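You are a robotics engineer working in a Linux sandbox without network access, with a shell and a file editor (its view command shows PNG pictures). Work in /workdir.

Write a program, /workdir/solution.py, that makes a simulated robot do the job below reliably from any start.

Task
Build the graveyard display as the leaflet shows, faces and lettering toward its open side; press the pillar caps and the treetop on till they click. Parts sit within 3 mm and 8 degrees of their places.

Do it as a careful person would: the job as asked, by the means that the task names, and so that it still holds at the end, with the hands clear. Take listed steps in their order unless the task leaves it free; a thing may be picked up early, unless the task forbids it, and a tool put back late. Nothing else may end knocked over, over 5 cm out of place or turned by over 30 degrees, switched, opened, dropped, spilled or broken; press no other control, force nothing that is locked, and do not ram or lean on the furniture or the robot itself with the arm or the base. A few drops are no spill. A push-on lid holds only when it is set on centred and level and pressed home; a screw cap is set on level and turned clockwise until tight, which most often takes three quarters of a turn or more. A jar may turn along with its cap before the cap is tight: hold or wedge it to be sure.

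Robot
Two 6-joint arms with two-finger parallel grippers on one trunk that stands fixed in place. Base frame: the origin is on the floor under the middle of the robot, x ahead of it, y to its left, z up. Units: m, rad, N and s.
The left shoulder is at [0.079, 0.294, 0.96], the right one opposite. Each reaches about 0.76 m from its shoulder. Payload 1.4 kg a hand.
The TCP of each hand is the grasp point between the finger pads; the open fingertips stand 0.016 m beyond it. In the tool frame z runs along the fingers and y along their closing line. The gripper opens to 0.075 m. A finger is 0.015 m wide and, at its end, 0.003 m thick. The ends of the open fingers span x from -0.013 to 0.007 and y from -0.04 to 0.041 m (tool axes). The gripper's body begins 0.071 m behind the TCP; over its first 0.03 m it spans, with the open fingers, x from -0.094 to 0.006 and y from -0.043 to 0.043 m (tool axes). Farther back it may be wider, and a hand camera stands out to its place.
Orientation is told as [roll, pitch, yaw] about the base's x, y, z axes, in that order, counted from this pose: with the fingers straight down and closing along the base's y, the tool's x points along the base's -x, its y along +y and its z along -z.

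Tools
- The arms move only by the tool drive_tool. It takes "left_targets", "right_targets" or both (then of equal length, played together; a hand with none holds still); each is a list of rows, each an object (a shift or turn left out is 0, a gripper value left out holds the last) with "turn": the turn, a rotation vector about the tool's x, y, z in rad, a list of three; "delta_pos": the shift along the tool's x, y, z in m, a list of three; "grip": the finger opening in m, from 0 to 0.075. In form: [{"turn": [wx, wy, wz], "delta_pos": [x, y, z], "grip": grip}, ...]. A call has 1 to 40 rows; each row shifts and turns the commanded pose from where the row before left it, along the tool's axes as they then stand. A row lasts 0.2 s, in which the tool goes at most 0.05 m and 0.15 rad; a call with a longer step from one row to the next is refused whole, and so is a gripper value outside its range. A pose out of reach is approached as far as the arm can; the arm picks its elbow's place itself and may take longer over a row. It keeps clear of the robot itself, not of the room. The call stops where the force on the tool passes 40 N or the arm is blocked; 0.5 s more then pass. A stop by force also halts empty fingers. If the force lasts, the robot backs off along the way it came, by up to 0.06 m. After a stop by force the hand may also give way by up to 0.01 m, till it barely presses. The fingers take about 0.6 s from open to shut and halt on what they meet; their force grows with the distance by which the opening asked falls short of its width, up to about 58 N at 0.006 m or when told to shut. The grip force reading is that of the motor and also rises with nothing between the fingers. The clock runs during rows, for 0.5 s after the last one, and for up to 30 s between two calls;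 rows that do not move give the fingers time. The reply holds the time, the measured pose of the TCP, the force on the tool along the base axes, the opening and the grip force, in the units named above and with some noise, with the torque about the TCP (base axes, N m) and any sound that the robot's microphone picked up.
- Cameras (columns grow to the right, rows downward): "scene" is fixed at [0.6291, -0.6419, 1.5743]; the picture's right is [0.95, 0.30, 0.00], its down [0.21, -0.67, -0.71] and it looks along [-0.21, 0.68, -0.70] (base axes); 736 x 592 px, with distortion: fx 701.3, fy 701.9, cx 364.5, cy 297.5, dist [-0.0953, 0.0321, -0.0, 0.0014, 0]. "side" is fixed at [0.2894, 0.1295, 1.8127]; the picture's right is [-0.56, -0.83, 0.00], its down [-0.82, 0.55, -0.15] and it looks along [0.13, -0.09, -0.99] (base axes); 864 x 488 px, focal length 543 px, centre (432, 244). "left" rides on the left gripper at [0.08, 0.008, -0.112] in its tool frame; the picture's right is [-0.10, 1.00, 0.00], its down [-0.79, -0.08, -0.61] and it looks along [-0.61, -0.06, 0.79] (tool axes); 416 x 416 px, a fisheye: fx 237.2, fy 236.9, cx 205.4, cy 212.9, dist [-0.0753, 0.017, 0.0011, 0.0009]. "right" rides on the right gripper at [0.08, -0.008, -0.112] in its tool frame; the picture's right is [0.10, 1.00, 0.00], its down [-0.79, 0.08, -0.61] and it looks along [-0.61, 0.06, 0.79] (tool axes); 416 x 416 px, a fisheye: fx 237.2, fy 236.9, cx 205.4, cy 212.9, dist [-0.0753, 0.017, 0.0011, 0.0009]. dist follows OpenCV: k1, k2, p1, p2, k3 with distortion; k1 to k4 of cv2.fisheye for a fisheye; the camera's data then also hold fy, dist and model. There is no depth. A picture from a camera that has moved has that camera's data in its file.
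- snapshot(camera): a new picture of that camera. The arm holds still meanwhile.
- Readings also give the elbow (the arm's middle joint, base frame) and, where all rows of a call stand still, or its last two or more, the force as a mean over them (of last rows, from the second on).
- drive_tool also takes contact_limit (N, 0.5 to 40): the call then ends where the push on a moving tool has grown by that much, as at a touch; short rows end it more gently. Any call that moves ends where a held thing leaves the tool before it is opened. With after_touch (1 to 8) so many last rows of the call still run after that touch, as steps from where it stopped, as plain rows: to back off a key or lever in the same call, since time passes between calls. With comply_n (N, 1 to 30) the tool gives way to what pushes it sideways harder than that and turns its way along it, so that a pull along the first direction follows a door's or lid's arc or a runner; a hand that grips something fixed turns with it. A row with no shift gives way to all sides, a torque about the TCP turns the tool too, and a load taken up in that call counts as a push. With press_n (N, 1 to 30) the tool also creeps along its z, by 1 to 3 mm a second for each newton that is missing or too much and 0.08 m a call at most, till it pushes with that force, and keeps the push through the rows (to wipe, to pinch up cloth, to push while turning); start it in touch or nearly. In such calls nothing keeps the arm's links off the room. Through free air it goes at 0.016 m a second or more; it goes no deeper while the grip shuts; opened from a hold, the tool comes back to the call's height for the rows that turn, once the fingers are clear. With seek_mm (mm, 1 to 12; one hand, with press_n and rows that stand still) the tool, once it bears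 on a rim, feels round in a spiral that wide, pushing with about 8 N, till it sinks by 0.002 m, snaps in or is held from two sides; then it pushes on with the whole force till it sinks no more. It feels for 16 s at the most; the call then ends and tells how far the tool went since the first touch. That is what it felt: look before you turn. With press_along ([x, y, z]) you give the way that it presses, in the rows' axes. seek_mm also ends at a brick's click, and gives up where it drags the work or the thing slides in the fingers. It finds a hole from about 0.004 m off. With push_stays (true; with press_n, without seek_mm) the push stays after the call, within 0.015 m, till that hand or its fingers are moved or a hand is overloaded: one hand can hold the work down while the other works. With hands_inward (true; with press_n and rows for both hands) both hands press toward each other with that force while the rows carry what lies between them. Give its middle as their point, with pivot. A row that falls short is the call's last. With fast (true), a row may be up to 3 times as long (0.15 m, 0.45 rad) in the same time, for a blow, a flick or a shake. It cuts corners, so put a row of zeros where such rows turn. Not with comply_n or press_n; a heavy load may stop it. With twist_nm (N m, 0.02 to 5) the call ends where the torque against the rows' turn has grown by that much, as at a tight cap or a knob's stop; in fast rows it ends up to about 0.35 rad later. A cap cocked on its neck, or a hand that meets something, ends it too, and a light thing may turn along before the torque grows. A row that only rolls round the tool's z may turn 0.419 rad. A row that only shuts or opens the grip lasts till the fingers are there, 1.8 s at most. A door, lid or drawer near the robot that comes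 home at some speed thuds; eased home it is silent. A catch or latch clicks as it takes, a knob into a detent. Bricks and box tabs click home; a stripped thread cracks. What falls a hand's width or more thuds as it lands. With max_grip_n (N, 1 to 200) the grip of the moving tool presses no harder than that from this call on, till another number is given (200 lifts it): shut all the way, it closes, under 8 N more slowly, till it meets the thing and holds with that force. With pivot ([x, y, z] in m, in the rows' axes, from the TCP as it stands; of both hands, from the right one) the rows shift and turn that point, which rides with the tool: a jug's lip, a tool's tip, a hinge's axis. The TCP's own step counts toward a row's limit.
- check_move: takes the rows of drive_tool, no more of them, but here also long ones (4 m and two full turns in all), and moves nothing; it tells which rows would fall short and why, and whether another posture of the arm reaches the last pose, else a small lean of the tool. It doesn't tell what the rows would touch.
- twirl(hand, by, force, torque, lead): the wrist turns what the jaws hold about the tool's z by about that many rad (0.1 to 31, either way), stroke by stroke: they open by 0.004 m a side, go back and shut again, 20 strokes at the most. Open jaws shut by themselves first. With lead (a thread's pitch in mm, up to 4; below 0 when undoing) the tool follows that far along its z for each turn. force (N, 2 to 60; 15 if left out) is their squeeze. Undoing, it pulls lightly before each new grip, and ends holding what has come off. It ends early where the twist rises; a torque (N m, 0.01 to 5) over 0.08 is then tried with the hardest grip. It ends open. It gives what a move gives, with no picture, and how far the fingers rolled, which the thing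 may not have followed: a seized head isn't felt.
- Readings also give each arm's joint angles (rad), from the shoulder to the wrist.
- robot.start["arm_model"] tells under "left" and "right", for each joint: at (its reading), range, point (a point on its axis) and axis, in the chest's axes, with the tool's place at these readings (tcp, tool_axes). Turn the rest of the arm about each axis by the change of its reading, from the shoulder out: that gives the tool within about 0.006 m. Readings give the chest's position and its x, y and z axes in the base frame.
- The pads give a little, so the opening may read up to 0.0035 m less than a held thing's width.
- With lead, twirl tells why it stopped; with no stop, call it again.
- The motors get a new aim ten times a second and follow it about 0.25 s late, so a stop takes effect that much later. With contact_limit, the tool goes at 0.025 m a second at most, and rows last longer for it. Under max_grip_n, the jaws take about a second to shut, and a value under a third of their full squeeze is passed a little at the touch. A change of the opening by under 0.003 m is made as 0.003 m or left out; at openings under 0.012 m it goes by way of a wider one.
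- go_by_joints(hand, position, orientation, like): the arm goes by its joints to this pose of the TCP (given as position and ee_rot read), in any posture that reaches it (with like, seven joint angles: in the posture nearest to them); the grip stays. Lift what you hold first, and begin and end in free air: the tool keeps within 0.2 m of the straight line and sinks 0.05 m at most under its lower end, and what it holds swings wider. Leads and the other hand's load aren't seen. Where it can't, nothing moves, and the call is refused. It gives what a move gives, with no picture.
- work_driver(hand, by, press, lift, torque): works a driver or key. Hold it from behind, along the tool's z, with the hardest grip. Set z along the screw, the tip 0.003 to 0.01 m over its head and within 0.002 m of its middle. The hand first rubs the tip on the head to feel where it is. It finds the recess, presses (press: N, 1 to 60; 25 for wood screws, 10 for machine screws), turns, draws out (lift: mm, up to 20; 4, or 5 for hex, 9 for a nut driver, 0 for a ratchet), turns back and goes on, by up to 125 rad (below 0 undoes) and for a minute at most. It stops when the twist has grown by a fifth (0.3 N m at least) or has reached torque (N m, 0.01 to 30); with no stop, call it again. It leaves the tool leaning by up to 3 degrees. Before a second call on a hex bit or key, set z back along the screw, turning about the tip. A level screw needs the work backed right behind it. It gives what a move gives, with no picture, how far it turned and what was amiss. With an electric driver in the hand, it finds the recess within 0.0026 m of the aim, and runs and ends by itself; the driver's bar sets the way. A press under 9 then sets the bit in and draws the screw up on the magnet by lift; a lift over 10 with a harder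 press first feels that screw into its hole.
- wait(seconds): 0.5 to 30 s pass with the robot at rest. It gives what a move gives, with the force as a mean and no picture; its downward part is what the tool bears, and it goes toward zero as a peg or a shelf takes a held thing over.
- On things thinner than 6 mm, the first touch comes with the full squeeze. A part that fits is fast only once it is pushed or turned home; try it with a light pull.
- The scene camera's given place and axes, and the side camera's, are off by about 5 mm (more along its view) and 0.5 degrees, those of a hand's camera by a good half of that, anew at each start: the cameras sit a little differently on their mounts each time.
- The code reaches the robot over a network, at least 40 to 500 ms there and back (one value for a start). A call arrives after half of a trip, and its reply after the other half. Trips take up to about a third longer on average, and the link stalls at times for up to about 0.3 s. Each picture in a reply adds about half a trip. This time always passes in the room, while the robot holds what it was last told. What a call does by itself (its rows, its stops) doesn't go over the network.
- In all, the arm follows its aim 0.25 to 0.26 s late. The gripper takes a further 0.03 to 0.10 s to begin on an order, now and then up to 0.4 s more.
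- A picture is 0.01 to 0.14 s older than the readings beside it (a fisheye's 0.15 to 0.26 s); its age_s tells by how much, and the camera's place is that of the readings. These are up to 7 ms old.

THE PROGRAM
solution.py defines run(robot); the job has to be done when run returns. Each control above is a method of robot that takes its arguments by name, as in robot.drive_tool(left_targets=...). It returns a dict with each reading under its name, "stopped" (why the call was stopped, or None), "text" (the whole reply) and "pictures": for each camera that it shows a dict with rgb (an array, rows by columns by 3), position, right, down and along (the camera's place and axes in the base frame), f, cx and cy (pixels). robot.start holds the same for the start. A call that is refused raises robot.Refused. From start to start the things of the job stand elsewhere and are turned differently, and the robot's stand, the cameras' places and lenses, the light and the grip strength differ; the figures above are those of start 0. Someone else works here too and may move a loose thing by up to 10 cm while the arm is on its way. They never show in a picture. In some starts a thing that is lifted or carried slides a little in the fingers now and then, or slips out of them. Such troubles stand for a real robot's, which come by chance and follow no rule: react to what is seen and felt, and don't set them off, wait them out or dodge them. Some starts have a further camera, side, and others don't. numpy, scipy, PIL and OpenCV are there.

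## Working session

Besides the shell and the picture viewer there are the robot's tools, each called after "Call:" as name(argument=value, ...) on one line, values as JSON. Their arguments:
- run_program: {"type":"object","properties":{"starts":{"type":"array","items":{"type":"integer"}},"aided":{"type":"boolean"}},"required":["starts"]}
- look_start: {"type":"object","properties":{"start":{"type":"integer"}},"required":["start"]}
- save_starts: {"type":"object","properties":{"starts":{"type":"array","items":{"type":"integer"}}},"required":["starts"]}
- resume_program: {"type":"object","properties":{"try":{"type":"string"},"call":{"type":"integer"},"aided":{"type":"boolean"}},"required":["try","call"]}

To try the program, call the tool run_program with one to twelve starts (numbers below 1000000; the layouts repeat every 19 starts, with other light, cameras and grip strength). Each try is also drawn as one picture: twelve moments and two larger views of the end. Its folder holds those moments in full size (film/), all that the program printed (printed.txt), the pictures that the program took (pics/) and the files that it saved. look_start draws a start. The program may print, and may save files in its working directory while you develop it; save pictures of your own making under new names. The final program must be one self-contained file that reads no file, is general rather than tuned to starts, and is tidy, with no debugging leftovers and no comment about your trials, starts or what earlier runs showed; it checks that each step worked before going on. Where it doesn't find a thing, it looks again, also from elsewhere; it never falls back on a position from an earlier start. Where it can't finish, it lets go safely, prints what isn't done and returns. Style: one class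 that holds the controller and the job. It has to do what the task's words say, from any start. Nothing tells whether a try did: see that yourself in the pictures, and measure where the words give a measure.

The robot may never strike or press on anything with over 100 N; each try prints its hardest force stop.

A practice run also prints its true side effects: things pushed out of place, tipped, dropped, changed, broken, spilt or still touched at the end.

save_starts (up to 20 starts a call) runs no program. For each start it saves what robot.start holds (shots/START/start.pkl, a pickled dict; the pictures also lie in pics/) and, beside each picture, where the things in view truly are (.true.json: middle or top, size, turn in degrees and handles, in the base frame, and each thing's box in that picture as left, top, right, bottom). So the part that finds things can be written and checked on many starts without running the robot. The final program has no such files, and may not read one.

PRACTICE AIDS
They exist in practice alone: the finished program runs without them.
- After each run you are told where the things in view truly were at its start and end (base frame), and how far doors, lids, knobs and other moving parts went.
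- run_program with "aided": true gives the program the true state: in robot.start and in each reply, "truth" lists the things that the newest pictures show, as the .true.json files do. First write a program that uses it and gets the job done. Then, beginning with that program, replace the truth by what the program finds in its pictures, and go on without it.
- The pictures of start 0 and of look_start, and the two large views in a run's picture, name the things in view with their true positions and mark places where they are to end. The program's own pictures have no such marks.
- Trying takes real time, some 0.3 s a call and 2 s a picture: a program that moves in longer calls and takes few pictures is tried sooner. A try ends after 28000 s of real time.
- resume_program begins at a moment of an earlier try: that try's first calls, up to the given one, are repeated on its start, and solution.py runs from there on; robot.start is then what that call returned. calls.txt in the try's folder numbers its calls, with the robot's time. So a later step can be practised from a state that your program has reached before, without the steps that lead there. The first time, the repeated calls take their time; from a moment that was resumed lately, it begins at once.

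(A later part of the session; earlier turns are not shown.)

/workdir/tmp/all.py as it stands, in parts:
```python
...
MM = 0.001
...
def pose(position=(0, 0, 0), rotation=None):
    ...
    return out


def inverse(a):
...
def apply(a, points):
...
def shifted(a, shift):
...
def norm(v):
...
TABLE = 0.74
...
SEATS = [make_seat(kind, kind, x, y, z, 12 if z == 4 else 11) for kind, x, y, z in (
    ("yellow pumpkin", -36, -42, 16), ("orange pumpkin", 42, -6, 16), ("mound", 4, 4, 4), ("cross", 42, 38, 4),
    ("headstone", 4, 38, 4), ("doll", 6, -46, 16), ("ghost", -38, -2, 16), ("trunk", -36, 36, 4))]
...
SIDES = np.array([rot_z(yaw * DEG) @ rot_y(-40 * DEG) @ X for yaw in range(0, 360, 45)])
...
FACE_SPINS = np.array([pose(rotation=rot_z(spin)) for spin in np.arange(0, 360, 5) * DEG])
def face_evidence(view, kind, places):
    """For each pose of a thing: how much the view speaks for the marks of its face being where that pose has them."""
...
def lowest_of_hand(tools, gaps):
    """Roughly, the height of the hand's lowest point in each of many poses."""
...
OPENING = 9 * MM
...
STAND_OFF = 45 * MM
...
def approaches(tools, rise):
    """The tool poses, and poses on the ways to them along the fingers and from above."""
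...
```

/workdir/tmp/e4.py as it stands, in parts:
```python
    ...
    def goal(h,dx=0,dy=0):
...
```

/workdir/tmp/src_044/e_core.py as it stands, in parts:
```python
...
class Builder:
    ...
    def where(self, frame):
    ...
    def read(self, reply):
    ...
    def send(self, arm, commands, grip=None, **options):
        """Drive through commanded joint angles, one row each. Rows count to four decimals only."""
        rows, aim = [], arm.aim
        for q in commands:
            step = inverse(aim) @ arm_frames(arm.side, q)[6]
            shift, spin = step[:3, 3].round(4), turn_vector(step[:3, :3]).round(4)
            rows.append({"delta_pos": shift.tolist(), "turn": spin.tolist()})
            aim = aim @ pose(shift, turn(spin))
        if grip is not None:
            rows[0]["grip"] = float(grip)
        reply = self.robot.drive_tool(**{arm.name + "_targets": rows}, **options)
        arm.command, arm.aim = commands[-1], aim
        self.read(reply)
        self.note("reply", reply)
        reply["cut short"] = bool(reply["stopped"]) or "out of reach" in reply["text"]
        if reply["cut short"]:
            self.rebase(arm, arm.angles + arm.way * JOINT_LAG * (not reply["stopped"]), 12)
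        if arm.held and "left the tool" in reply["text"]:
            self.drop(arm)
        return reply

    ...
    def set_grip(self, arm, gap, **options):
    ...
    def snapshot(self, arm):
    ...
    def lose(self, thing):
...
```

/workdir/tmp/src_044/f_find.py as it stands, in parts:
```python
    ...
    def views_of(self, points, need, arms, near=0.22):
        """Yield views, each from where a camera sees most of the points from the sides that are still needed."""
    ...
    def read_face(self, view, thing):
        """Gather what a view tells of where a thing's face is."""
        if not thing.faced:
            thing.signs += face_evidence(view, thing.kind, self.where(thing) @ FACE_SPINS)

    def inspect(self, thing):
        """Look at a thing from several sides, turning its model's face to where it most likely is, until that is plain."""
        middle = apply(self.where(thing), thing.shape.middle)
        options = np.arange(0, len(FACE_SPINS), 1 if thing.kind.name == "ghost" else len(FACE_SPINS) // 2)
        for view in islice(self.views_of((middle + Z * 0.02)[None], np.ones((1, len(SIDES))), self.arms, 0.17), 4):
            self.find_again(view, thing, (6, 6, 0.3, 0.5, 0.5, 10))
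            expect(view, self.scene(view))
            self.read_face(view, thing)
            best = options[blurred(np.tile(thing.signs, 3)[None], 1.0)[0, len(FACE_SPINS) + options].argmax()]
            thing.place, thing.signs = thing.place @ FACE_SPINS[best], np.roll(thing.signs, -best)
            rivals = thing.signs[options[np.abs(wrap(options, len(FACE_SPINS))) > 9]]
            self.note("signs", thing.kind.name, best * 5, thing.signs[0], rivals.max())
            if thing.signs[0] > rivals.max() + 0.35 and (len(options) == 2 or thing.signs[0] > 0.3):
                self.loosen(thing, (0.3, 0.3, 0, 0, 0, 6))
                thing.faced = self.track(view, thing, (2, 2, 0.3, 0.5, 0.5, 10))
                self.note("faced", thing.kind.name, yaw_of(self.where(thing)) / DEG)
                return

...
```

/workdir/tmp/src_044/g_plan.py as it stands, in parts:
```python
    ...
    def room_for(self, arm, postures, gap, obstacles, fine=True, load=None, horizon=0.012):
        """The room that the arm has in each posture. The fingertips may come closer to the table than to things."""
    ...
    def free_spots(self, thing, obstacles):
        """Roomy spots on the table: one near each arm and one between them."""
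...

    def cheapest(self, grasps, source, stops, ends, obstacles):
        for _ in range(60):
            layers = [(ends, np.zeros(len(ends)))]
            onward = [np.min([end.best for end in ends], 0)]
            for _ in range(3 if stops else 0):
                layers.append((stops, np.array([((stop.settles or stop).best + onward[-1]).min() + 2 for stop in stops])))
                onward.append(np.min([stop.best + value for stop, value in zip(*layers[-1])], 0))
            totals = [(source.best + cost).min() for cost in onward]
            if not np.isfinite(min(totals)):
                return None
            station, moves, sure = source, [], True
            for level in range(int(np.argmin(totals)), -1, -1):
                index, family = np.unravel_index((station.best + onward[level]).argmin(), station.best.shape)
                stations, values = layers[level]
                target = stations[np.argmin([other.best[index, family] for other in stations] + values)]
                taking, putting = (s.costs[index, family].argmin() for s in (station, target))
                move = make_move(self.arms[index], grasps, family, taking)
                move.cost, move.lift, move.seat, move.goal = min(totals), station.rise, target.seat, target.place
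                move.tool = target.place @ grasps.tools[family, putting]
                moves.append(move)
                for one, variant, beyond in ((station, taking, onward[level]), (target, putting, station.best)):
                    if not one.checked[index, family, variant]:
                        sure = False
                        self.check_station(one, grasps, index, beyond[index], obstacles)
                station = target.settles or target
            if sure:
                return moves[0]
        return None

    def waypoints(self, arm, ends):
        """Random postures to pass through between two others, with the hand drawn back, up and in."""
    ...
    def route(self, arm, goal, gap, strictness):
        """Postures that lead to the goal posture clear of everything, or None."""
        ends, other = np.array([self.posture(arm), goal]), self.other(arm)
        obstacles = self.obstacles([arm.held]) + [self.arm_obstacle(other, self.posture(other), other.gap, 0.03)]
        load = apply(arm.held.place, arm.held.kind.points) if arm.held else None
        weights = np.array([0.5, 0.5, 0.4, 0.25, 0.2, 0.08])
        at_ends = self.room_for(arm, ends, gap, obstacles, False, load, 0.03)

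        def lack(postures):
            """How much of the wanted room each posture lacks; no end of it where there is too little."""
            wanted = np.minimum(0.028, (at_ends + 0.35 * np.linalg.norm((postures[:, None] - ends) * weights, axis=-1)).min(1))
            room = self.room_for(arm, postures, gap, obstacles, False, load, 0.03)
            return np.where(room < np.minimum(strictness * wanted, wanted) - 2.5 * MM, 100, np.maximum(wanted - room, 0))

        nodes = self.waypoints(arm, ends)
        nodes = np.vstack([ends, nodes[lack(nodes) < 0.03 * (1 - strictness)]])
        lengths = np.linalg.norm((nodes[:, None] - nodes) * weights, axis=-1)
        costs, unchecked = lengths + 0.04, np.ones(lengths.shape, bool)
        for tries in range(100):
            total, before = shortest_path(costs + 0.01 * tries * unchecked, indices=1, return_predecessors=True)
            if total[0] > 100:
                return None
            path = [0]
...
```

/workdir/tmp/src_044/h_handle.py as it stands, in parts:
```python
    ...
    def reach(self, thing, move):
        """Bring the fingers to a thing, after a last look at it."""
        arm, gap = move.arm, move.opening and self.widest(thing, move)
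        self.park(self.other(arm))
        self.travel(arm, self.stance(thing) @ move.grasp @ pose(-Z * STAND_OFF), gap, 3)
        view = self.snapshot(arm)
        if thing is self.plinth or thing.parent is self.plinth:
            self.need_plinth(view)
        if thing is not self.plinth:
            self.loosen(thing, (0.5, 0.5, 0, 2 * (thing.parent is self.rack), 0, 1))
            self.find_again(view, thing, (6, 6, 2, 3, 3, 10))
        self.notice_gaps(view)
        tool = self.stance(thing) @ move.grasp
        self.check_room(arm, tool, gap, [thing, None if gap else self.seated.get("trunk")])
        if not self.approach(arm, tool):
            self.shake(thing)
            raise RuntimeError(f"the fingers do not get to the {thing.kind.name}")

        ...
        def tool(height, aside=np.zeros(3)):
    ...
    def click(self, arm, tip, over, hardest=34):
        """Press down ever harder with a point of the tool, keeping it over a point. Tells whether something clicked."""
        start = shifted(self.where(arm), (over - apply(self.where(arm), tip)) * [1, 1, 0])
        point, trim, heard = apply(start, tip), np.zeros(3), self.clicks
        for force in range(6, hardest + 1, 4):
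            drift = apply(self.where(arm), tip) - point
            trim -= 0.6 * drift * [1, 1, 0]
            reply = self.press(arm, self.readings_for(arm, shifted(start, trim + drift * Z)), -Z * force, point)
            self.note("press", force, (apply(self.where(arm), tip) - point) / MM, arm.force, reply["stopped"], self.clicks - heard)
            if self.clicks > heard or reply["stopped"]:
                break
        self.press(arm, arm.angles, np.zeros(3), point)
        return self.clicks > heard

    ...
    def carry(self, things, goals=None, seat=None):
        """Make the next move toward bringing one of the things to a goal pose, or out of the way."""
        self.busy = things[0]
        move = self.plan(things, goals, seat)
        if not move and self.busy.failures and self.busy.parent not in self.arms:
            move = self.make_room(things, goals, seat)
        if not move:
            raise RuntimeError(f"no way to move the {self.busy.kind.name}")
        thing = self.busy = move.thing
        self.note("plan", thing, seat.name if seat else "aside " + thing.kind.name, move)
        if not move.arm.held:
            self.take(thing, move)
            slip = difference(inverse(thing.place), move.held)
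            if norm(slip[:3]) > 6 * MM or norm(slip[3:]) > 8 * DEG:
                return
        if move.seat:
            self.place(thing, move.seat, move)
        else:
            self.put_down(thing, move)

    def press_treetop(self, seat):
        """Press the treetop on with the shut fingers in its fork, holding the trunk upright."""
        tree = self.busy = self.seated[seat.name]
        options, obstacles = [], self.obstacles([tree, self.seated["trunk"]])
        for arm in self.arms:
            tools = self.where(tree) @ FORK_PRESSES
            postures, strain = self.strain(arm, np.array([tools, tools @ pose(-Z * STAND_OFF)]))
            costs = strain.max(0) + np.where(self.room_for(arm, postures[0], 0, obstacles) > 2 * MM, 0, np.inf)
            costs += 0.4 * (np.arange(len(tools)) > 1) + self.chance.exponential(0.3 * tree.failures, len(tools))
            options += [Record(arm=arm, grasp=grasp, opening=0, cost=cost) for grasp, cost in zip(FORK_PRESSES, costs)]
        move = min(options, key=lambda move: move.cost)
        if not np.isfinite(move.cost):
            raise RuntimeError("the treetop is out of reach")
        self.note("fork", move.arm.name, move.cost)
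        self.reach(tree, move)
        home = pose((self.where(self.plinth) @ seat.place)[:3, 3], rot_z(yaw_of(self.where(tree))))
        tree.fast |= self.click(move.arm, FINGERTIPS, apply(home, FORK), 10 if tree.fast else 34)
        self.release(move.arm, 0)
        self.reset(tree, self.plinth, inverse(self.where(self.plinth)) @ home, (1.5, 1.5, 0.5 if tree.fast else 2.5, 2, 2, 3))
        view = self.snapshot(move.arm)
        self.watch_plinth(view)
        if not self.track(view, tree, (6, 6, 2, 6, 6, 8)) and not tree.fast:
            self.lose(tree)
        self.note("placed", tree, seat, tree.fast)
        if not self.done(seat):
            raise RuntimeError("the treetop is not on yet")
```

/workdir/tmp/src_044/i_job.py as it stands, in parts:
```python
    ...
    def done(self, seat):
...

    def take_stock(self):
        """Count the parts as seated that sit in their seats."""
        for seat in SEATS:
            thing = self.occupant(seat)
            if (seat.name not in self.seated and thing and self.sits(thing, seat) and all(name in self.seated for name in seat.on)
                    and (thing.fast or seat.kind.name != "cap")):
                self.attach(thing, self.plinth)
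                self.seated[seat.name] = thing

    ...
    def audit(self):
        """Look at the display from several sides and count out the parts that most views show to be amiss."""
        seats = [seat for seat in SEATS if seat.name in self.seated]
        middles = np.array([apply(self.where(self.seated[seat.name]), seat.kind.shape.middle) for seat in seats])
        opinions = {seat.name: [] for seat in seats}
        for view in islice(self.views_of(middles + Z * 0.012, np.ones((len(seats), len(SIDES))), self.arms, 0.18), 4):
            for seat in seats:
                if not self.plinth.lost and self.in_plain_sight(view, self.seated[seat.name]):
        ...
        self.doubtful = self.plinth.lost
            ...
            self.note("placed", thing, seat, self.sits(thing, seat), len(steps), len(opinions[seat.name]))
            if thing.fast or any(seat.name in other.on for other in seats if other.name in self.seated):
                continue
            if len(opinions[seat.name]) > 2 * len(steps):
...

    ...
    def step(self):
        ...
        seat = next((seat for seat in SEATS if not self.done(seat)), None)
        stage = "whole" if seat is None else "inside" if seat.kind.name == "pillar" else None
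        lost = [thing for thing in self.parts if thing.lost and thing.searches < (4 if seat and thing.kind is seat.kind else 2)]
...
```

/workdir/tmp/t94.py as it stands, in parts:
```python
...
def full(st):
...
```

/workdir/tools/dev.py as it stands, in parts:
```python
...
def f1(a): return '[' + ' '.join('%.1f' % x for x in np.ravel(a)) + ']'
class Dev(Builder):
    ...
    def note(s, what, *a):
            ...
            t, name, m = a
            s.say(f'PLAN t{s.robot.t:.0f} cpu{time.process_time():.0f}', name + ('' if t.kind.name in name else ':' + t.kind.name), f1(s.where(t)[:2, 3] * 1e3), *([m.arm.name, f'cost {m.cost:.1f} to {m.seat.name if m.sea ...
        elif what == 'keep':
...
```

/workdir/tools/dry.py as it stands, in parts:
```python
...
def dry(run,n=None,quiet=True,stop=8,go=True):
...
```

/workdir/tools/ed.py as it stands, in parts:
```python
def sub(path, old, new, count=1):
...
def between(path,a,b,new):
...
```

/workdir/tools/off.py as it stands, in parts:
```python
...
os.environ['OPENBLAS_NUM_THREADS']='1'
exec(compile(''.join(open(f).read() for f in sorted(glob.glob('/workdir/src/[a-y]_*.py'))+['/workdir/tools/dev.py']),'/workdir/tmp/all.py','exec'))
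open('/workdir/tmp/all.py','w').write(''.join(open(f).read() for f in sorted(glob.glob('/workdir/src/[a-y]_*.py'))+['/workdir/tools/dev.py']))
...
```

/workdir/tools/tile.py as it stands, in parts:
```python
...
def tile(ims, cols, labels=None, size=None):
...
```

View /workdir/tmp/a.png

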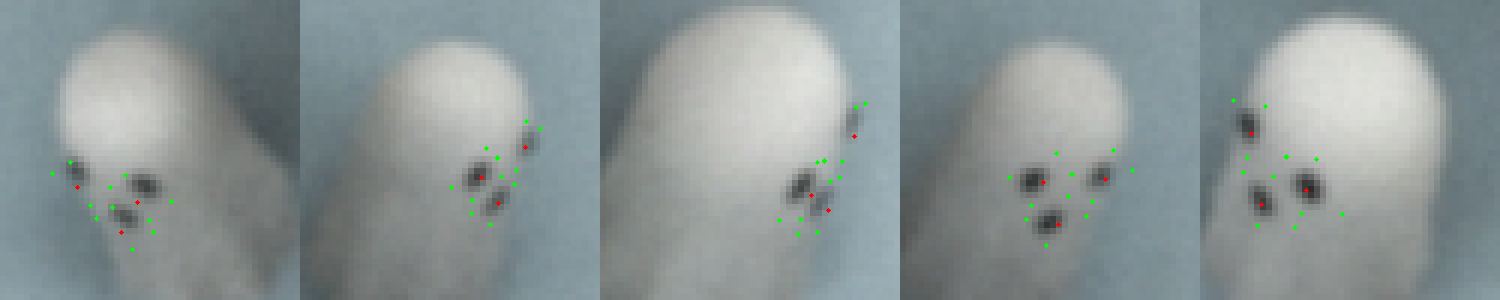

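```bash
cd /workdir; PYTHONPATH=tools python - <<'E'
from ed import *
sub('src/e_core.py','rows[0]["grip"] = float(grip)','rows[len(rows) // 2]["grip"] = float(grip)')
sub('src/e_core.py','"""Drive through commanded joint angles, one row each. Rows count to four decimals only."""','"""Drive through commanded joint angles, one row each, setting the fingers halfway. Rows count to four decimals only."""')
between('src/g_plan.py','        at_ends = self.room_for(arm, ends, gap','        nodes = self.waypoints(arm, ends)','''
        def room_at(postures, late):
            """The room in each posture, with the fingers as they are now or, late on the way, as they are to be."""
            room = np.zeros(len(postures))
            for chosen, width in ((~late, arm.gap), (late, gap)):
                if chosen.any():
                    room[chosen] = self.room_for(arm, postures[chosen], width, obstacles, False, load, 0.03)
            return room

        def lack(postures):
            """How much of the wanted room each posture lacks; no end of it where there is too little."""
            distances = np.linalg.norm((postures[:, None] - ends) * weights, axis=-1)
            wanted = np.minimum(0.028, (at_ends + 0.35 * distances).min(1))
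            room = room_at(postures, distances[:, 1] < distances[:, 0])
            return np.where(room < np.minimum(strictness * wanted, wanted) - 2.5 * MM, 100, np.maximum(wanted - room, 0))

        at_ends = room_at(ends, np.array([False, True]))
''')
sub('src/h_handle.py','''pose(-Z * STAND_OFF), gap, 3)
        view = self.snapshot(arm)
''','''pose(-Z * STAND_OFF), gap or None, 3)
        if not gap:
            self.set_grip(arm, 0, max_grip_n=200)
            if arm.gap > 1.5 * MM:
                self.set_grip(arm, 30 * MM)
                raise RuntimeError("the fingers have shut on something")
        view = self.snapshot(arm)
''')
sub('src/h_handle.py','''            drift = apply(self.where(arm), tip) - point
''','''            drift = apply(self.where(arm), tip) - point
            if norm(drift) > (8 + 0.2 * force) * MM:
                break
''')
sub('src/h_handle.py','"""Press down ever harder with a point of the tool, keeping it over a point. Tells whether something clicked."""','''"""Press down ever harder with a point of the tool, keeping it over a point, for as long as something resists.

        Tells whether something clicked."""''')
sub('src/h_handle.py','''        if not self.done(seat):
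            raise RuntimeError("the treetop is not on yet")''','''        if not self.done(seat):
            self.doubtful = True
            raise RuntimeError("the treetop is not on yet")''')
sub('src/h_handle.py','''        if not move:
            raise RuntimeError(f"no way to move''','''        if not move and self.busy.parent in self.arms:
            move = self.any_way_down(self.busy)
        if not move:
            if self.busy.failures % 3 == 2 and self.busy.parent not in self.arms:
                self.lose(self.busy)
            raise RuntimeError(f"no way to move''')
sub('src/g_plan.py','''    def cheapest(self''','''    def any_way_down(self, thing):
        """A move that lays a held thing on the table in whatever attitude leaves it least far to fall."""
        arm, obstacles, count, moves = thing.parent, self.obstacles([thing]), 6000, []
        tools, gaps = np.tile(np.eye(4), (count, 1, 1)), np.full(count, arm.gap + OPENING)
        tools[:, :3, :3] = Rotation.random(count, random_state=self.chance).as_matrix()
        places = tools @ thing.place
        lowest = np.minimum((places[:, 2, :3] @ thing.shape.corners.T).min(1) + places[:, 2, 3], lowest_of_hand(tools, gaps) - 2 * MM)
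        middles = places[:, :3] @ np.r_[thing.shape.middle, 1]
        for x, y in self.free_spots(thing, obstacles):
            tools[:, :3, 3] = np.c_[x - middles[:, 0], y - middles[:, 1], TABLE - lowest]
            postures, strain = self.strain(arm, approaches(tools, STAND_OFF))
            costs = strain.max(0) + 200 * (middles[:, 2] - lowest) + 2 * tools[:, 2, 2]
            for k in np.argsort(costs)[:30]:
                if np.isfinite(costs[k]) and self.room_for(arm, postures[:, k], gaps[0], obstacles).min() > 2 * MM:
                    moves.append(Record(arm=arm, thing=thing, cost=costs[k], seat=None, tool=tools[k].copy(), width=arm.gap,
                                        held=inverse(thing.place)))
        return min(moves, key=lambda move: move.cost, default=None)

    def cheapest(self''')
sub('src/g_plan.py','move.cost, move.lift, move.seat, move.goal = min(totals), station.rise, target.seat, target.place','move.cost, move.lift, move.seat = min(totals), station.rise, target.seat')
sub('tools/dev.py','''f'cost {m.cost:.1f} to {m.seat.name if m.seat else f1(m.goal[:2,3]*1e3)} tilts''','''f'cost {m.cost:.1f} DUMP {f1(m.tool[:3,3]*1e3)}' if not hasattr(m, 'grasp') else f'cost {m.cost:.1f} to {m.seat.name if m.seat else f1((m.tool@inverse(m.held))[:2,3]*1e3)} tilts''')
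sub('src/i_job.py','''            if thing.fast or any(seat.name in other.on for other in seats if other.name in self.seated):
                continue''','''            if thing.fast or self.locked(seat):
                continue''')
sub('src/i_job.py','''    def take_stock(self):''','''    def locked(self, seat):
        """Whether a seat's part carries another, or is shut in by a cap."""
        return any(seat.name in other.on or other.clicks and set(other.on) & set(seat.on)
                   for other in SEATS if other.name in self.seated and other is not seat)

    def take_stock(self):''')
sub('src/i_job.py','''stage = "whole" if seat is None else "inside" if seat.kind.name == "pillar" else None''','''stage = "whole" if seat is None else seat.kind.name if seat.kind.name in ("pillar", "cap") else None''')
sub('src/f_find.py','''            thing.signs += face_evidence(view, thing.kind, self.where(thing) @ FACE_SPINS)''','''            thing.signs += np.max([face_evidence(view, thing.kind, shifted(self.where(thing), Z * rise) @ FACE_SPINS)
                                   for rise in (-2 * MM, 0, 2 * MM)], 0)''')
sub('src/f_find.py','''        for view in islice(self.views_of((middle + Z * 0.02)[None], np.ones((1, len(SIDES))), self.arms, 0.17), 4):''','''        need = 0.4 + np.maximum(-SIDES @ self.where(thing)[:3, 1], 0)[None]
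        for view in islice(self.views_of((middle + Z * 0.02)[None], need, self.arms, 0.17), 4):''')
E
cat > tmp/t123.py <<'E'
src=open('/workdir/tools/dry.py').read().split("if __name__")[0]
exec(src)
s=dry('044_start4',595,quiet=False,stop=4)
E
tail -8 tools/dry.py | cut -c1-200; python tmp/t123.py
```

```text
        print('   ',arm.name,nm,f1(T[:3,3]*1e3),'tilt %.0f'%(180-lean_of(T)/DEG),q.round(2),'held' if arm.held else '','gap %.0f own %.0f'%(gap*1e3,own*1e3),[(n,round(float(r)*1e3)) for n,o in zip(nam
def _route(s,arm,goal,gap,strictness):
    r=Builder.route(s,arm,goal,gap,strictness)
    if r is None and strictness<.31 and len(s.log)<2: route_why(s,arm,goal,gap)
    return r
Dry.route=_route
if __name__=='__main__' and 'dry.py' in sys.argv[0]:
    for k in [int(x) for x in sys.argv[1:] if x!='v'] or RUNS: dry(RUNS[k],quiet='v' not in sys.argv)
595 PLAN t0 cpu2 treetop [629.3 -128.0] right cost 2.2 DUMP [397.2 -83.2 761.2]
598 PLAN t0 cpu4 treetop [398.5 -84.8] right cost 9.6 to treetop tilts 25 73 w17 z6 lean False
608   fork left 0.63
610 TROUBLE the fingers have shut on something
610   fork left 1.05
611 TROUBLE the fingers have shut on something
611   fork left 1.22
612 TROUBLE the fingers have shut on something
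612   fork left 0.74
613 TROUBLE the fingers have shut on something
613   fork left 1.34
gave up at treetop
044_start4 moves 2 drags 1 cpu 4 {'the fingers have shut on something:treetop': 5} [('treetop', 10)]
```

```bash
cd /workdir && ls && wc -l src/*.py && cat tools/dry.py && cat tools/mk.sh && cat tools/dev.py && cat tmp/main.py
```

```text
pics
runs
shots
solution.py
src
start0
tmp
tools
   105 src/a_geometry.py
   121 src/b_shapes.py
   229 src/b_things.py
   283 src/c_vision.py
   173 src/c_vision2.py
   115 src/d_arms.py
   168 src/d_grasps.py
   395 src/e_core.py
   317 src/f_find.py
   303 src/g_plan.py
   379 src/h_handle.py
   238 src/i_job.py
  2826 total
exec(open('/workdir/tools/off.py').read())
os.chdir('/workdir/tmp/out')
class Dry(Dev):
    quiet=True
    def follow(s,arm,path,rest=0,free=True,**o):
        arm.angles=arm.command=path[-1]; s.robot.n+=1
        if o.get('grip') is not None: arm.gap=o['grip']
        return {'stopped':None}
    def send(s,arm,commands,grip=None,**o):
        if grip is not None: arm.gap=grip or s.width
    def pinch(s,thing,move): s.width=move.width; Builder.pinch(s,thing,move)
    def snapshot(s,arm): return None
    def track(s,*a): return True
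    def track_held(s,*a): pass
    def watch_plinth(s,v): return True
    def notice_gaps(s,v): pass
    def inspect(s,t):
        if t.signs[36]>t.signs[0]+.3 and t.kind.name=='headstone': t.place=t.place@FACE_SPINS[36]
        t.faced=True
    def audit(s): pass
    def search(s,t): t.searches+=1
    def keep(s,tag): pass
    def click(s,*a): return True
    def insert(s,thing,seat,move):
        arm=move.arm; goal=s.seat_pose(seat)@pose(rotation=s.seat_pose(seat)[:3,:3].T@(move.tool@inverse(move.held))[:3,:3])@inverse(thing.place)
        s.travel(arm,shifted(goal,Z*(seat.depth+HOVER))); s.check_room(arm,goal,move.width,[thing]); s.glide(arm,goal); thing.fast=seat.kind.name=='cap'
    def note(s,what,*a):
        if what=='trouble':
            s.log.append((str(a[0]) if type(a[0]) is RuntimeError else __import__('traceback').format_exc(-3))+':'+(s.busy.kind.name if s.busy else ''))
            if len(s.log)>s.stop: raise KeyboardInterrupt
        if what=='plan': s.costs.append((a[1],a[2].cost))
        if what in('plan','trouble','drag','handle','fork') and not s.quiet: Dev.note(s,what,*a)
def dry(run,n=None,quiet=True,stop=8,go=True):
    fs=sorted(glob.glob(f'/workdir/runs/{run}/state_*.pkl')); f=[x for x in fs if int(x[-8:-4])>=25][0] if n is None else [x for x in fs if int(x[-8:-4])<=n][-1]
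    s=restored(Dry,NoRobot(),f); s.quiet,s.log,s.costs,s.stop,s.surveyed=quiet,[],[],stop,True
    for a in s.arms:
        if 'fixed' in run: a.angles=a.command=s.readings_for(a,pose((0.28,0.45*a.side,0.98),hand_turn(0,15*DEG))); a.parked=True
    for t in s.things: t.failures=0 if n is None else t.failures; t.setbacks=0
    if not go: return s
    t0=time.process_time()
    try: s.build()
    except KeyboardInterrupt: print('gave up at',next(x.name for x in SEATS if not s.done(x)))
    print(run,'moves',len(s.costs),'drags',s.drags,'cpu %.0f'%(time.process_time()-t0),dict(Counter(s.log)),[(n,round(float(c))) for n,c in s.costs if c>4],flush=True)
    return s
RUNS={k:f'fixed{k}' for k in range(19)}
def why(s,t,st=None,top=6):
    g=grasp_table(t.kind); st=st or s.source_station(t,g); obs=s.obstacles([t]); names=['beam','furn']+[x.kind.name for x in s.things if x is not t and not x.lost]
    print(t.kind.name,f1(st.place[:3,3]*1e3),'up',f1(st.place[2,:3]),'yaw %.0f'%(yaw_of(st.place)/DEG),'hopeful',np.isfinite(st.costs).sum((1,2)))
    for i,arm in enumerate(s.arms):
        I=np.argwhere(np.isfinite(st.costs[i])); I=I[s.chance.permutation(len(I))[:400]]; rows=[]
        for f,v in I:
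            T=st.place@g.tools[f,v]; P,strain=s.strain(arm,approaches(T[None],st.rise)[:,0]); rows.append((s.room_for(arm,P,g.openings[f,v],obs).min()-9*np.isinf(strain.max()),f,v,T,P,strain))
        rows.sort(key=lambda r:-r[0]); seen=set()
        for r,f,v,T,P,strain in rows:
            k=(round(lean_of(T),1),round(np.arctan2(T[1,2],T[0,2]),1))
            if k in seen or len(seen)>=top: continue
            seen.add(k); own=s.room_for(arm,P,g.openings[f,v],[])
            print('  ',arm.name,'tilt %.0f bear %.0f z%.0f'%(180-lean_of(T)/DEG,np.arctan2(T[1,2],T[0,2])/DEG,apply(g.held[f,v],g.spots[f])[2]*1e3),'strain %.1f %.1f'%(strain[0],strain.max()),'tab %.1f'%(own.min()*1e3),[(n,round(float(q.min())*1e3),int(q.argmin())) for n,o in zip(names,obs) for q in [s.room_for(arm,P,g.openings[f,v],[o])] if q.min()<min(own.min()-1e-4,.003)][:3])
def route_why(s,arm,goal,gap):
    other=s.other(arm); names=['beam','furn']+[x.kind.name for x in s.things if x is not arm.held and not x.lost]+['other']
    obs=s.obstacles([arm.held])+[s.arm_obstacle(other,s.posture(other),other.gap,0.03)]; load=apply(arm.held.place,arm.held.kind.points) if arm.held else None
    for nm,q in (('start',s.posture(arm)),('goal',goal)):
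        T=arm.root.place@arm_frames(arm.side,q)[6]; own=s.room_for(arm,q[None],gap,[],False,load,.03)[0]
        print('   ',arm.name,nm,f1(T[:3,3]*1e3),'tilt %.0f'%(180-lean_of(T)/DEG),q.round(2),'held' if arm.held else '','gap %.0f own %.0f'%(gap*1e3,own*1e3),[(n,round(float(r)*1e3)) for n,o in zip(names,obs) for r in s.room_for(arm,q[None],gap,[o],False,load,.03) if r<min(own,.02)-1e-4])
def _route(s,arm,goal,gap,strictness):
    r=Builder.route(s,arm,goal,gap,strictness)
    if r is None and strictness<.31 and len(s.log)<2: route_why(s,arm,goal,gap)
    return r
Dry.route=_route
if __name__=='__main__' and 'dry.py' in sys.argv[0]:
    for k in [int(x) for x in sys.argv[1:] if x!='v'] or RUNS: dry(RUNS[k],quiet='v' not in sys.argv)
#!/bin/bash
cd /workdir; (echo "import os; os.environ['OPENBLAS_NUM_THREADS']='1'"; cat src/[a-y]_*.py tools/dev.py $1) > /workdir/solution.py; python -m pyflakes solution.py 2>/dev/null | grep -i undefined; python -c "import ast;ast.parse(open('/workdir/solution.py').read())"


# ======================= dev harness
import pickle, os, time, resource
np.set_printoptions(precision=2, suppress=True, linewidth=200)
T0, LIMIT = time.time(), 4500
D6 = np.array([1e3] * 3 + [1 / DEG] * 3)
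def extra(r): return [l for l in r['text'].split('\n') if not (l.startswith(('left_', 'right_', 'chest', 't:', 'drive_tool t', 'wait t', 'go_by_joints t', 'stops so far')) or 'joints allow' in l)]
def show(im, s=4, g=0.7):
    im = (255 * (np.clip(im, 0, 255) / 255.) ** g).astype(np.uint8)[::-1, ::-1, ::-1]
    return cv2.resize(im, None, fx=s, fy=s, interpolation=cv2.INTER_CUBIC if s >= 1 else cv2.INTER_AREA)
def trio(v, c, s=3):
    b = c.box; return np.hstack([show(v.image[b[1]:b[3], b[0]:b[2]], s), show(c.painting, s), show(128 + 3 * c.error * v.usable[b[1]:b[3], b[0]:b[2], None], s, 1)])
class Tap:
    def __init__(s, robot): s.r = robot; s.start = robot.start; s.Refused = robot.Refused; s.n = 0; s.truth = robot.start.get('truth'); s.t = 0; s.pic = None
    def __getattr__(s, name):
        f = getattr(s.r, name)
        def g(**k):
            r = f(**k); s.n += 1; s.t = r.get('t', s.t)
            if r.get('truth'): s.truth = r['truth']
            if name == 'snapshot': s.pic = r['pictures'][k['camera']]
            return r
        return g
NAMES = {'plinth': 'plinth', 'yellow': 'yellow pumpkin', 'orange': 'orange pumpkin', 'mound': 'mound', 'cross': 'cross', 'headstone': 'headstone', 'doll': 'doll', 'ghost': 'ghost', 'trunk': 'trunk', 'pillar': 'pillar', 'fence': 'fence'}
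def truths(T):
    T = T['things'] if isinstance(T, dict) else T
    return [([v for k, v in NAMES.items() if k in t['name']][0], pose([*t['centre'][:2], t['centre'][2] - t['size'][2] / 2], rot_z(t['yaw'] * DEG))) for t in T]
MIDS = {'yellow pumpkin': (0, 0, .012), 'orange pumpkin': (0, 0, .0145), 'doll': (0, -.0025, .0225), 'ghost': (0, 0, .0195)}
def f1(a): return '[' + ' '.join('%.1f' % x for x in np.ravel(a)) + ']'
class Dev(Builder):
    pics = True
    def __init__(s, robot): Builder.__init__(s, Tap(robot))
    def follow(s, arm, path, rest=0, free=True, **o):
        a0, c0 = arm.angles.copy(), arm.command.copy(); s.sent = []
        r = Builder.follow(s, arm, path, rest, free, **o)
        with open('moves.pkl', 'ab') as f: pickle.dump(dict(n=s.robot.n, side=arm.side, a0=a0, c0=c0, path=np.array(path), sent=np.array(s.sent), a1=arm.angles.copy(), c1=arm.command.copy(), rest=rest, free=free, lags=arm.lags.copy(), force=arm.force, held=bool(arm.held)), f)
        s.sent = []
        return r
    def send(s, arm, commands, grip=None, **o): s.sent = getattr(s, 'sent', []) + list(commands); return Builder.send(s, arm, commands, grip, **o)
    def put(s, k, T, sp): t = [t for t in s.all(k) if t.lost][0]; s.reset(t, None, T, sp); t.faced = True; return t
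    def from_truth(s):
        for k, T in truths(s.robot.truth):
            T[2, 3] = TABLE + (.004 if k in ('fence', 'cross', 'trunk') else 0)
            if k == 'doll': T = T @ pose((0, .0025, 0))
            s.put(k, T, [2, 2, .1, .06, .06, 1] if k != 'plinth' else [1, 1, .01, .01, .01, .6])
        f = s.all('fence'); P = np.mean([t.place for t in f], 0); P = pose([*P[:2, 3], TABLE], f[0].place[:3, :3] @ rot_z(np.pi * (f[0].place[1, 0] > 0))); s.put('rack', P, [2, 2, .1, .06, .06, 1])
        s.put('stand', P @ pose((.3885, .003, 0)), [2, 2, .1, .06, .06, 1]); s.put('leaflet', P @ pose((.19, .105, 0)), [1] * 6)
    def all(s, k): return [t for t in s.things if t.kind.name == k]
    def say(s, *a): print(s.robot.n, *a)
    def bearing(s, arm, p): d = np.asarray(p)[:2] - arm_root(arm.side)[:2, 3]; return np.arctan2(d[1], d[0])

    def note(s, what, *a):
        if what == 'track':
            v, t, f = a
            s.say(' ', t.kind.name, f'q{f.misfit:.2f} s{f.surprise:.1f} b{f.backing:.2f}' if f else 'none', s.err(t), *(['held', f1(t.place[:3, 3] * 1e3)] if t is v.arm.held else []))
            if f and s.pics: b = f.copy.box; cv2.imwrite(f'{s.robot.n:03d}_{t.kind.name.split()[0]}.png', trio(v, f.copy, min(3, 300 / max(b[2] - b[0], b[3] - b[1]))))
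        elif what == 'reply':
            e = extra(a[0])
            if e or a[0]['stopped']: s.say('  !', a[0]['stopped'], e)
        elif what == 'lag':
            if a[1] > 25: s.say('  lag', f1(a[0] * 1e3), 's%.0f' % a[1])
        elif what == 'opinion': s.say('  opinion', a[0].kind.name, f'q{a[1].misfit:.2f} s{a[1].surprise:.1f} b{a[1].backing:.2f}', f1(a[2]))
        elif what == 'gap': s.say('GAP', a[0].kind.name, f1(s.where(a[0])[:3, 3] * 1e3), f'{a[1]:.0f}/{a[2]:.0f}')
        elif what == 'landed': s.say('  landed', f1(a[0] * D6), f1(a[1].force))
        elif what == 'grip': s.say(f'  grip {a[0].gap*1e3:.1f} of {a[1].width*1e3:.1f}, {a[0].squeeze} N')
        elif what in ('try', 'down', 'hover'): s.say(' ', what, f1(a[0] * 1e3 - [0, 0, a[2].depth * 1e3 * (what != 'down')]), 'aside', f1(a[1][:2] * 1e3), 'F', a[3].force[2])
        elif what == 'placed':
            d = difference(s.relate(s.plinth, a[0])[0], a[1].place) * D6; d[5] = wrap(d[5], 360 / a[0].kind.turns); s.say('PLACED', a[1].name, f1(d), *a[2:])
        elif what == 'found': s.say('FOUND', a[0].kind.name, f1(s.where(a[0])[:3, 3] * 1e3), 'up', f1(s.where(a[0])[2, :3]), 'yaw %.0f' % (yaw_of(s.where(a[0])) / DEG), f1(a[1]), s.err(a[0]))
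        elif what == 'plan':
            t, name, m = a
            s.say(f'PLAN t{s.robot.t:.0f} cpu{time.process_time():.0f}', name + ('' if t.kind.name in name else ':' + t.kind.name), f1(s.where(t)[:2, 3] * 1e3), *([m.arm.name, f'cost {m.cost:.1f} DUMP {f1(m.tool[:3,3]*1e3)}' if not hasattr(m, 'grasp') else f'cost {m.cost:.1f} to {m.seat.name if m.seat else f1((m.tool@inverse(m.held))[:2,3]*1e3)} tilts {180-lean_of(s.where(t) @ m.grasp)/DEG:.0f} {180-lean_of(m.tool)/DEG:.0f} w{m.width*1e3:.0f} z{apply(m.held,m.spot)[2]*1e3:.0f} lean {m.leaning}'] if m else ['NONE']))
        elif what == 'keep':
            s.keep(a[0])
            if time.time() - T0 > LIMIT: raise KeyboardInterrupt
        elif what == 'trouble': s.say('TROUBLE', a[0] if type(a[0]) is RuntimeError else 'BUG ' + __import__('traceback').format_exc(-4))
        else: s.say(what.upper() if what in ('trouble', 'drag', 'faced', 'audit') else '  ' + what, *[f1(x) if isinstance(x, np.ndarray) else '%.2f' % x if isinstance(x, float) else x for x in a])
    def err(s, t):
        T = s.robot.truth; T = T['things'] if isinstance(T, dict) else T or []
        C = [np.array(x['centre']) for x in T if t.kind.name.split()[0] in x['name']]; P = [np.array(x['centre']) for x in T if 'plinth' in x['name']]
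        if P: s.true_plinth = P[0]
        if not C or not hasattr(s, 'true_plinth') or t is s.plinth: return ''
        c = apply(s.where(t), MIDS.get(t.kind.name, t.shape.middle)) - apply(s.where(s.plinth), [0, 0, .0135]) + s.true_plinth + [0, 0, .0005]
        return 'err' + f1((c - min(C, key=lambda x: norm(x - c))) * 1e3)
    def keep(s, tag):
        shared = {id(s.robot): ('robot', 0), **{id(k): ('kind', n) for n, k in KINDS.items()}, **{id(k.shape): ('shape', n) for n, k in KINDS.items()}, **{id(a.lens): ('lens', a.name) for a in s.arms}}
        with open(f'state_{s.robot.n:04d}.pkl', 'wb') as f:
            P = pickle.Pickler(f); P.persistent_id = lambda o: shared.get(id(o)); P.dump((s.robot.n, s.__dict__))
def restored(cls, robot, path):
    s = cls.__new__(cls); U = pickle.Unpickler(open(path, 'rb')); run = os.path.dirname(path); tap = Tap(robot); L = {}
    def load(k):
        if k[0] == 'lens':
            if k[1] not in L: L[k[1]] = make_lens(pickle.load(open(run + '/lenses.pkl', 'rb'))[k[1]])
            return L[k[1]]
        return tap if k[0] == 'robot' else KINDS[k[1]] if k[0] == 'kind' else KINDS[k[1]].shape
    U.persistent_load = load; tap.n, d = U.load(); s.doubtful = False; s.__dict__.update(d)
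    for a in s.arms:
        if not hasattr(a, 'aim'): a.lags, a.doubt, a.surprise = LAG_MEANS.copy(), np.diag(np.r_[np.zeros(6), LAG_SPREADS] ** 2), 0; s.rebase(a, a.command, 4)
    if robot.start.get('t'): __import__('shutil').copy(run + '/lenses.pkl', 'lenses.pkl')
    return s
def begin(robot):
    pickle.dump({c: robot.start['pictures'][c] for c in ('left', 'right')}, open('lenses.pkl', 'wb')); return Dev(robot)
def run(robot):
    import traceback
    s=begin(robot); s.pics=False
    try: s.build()
    except BaseException: print(traceback.format_exc(-3))
    s.say('END t',s.robot.t,'cpu %.0f'%time.process_time(),'real %.0f'%(time.time()-T0),'mem',resource.getrusage(0).ru_maxrss//1000)
    print('\n'*3000)
```

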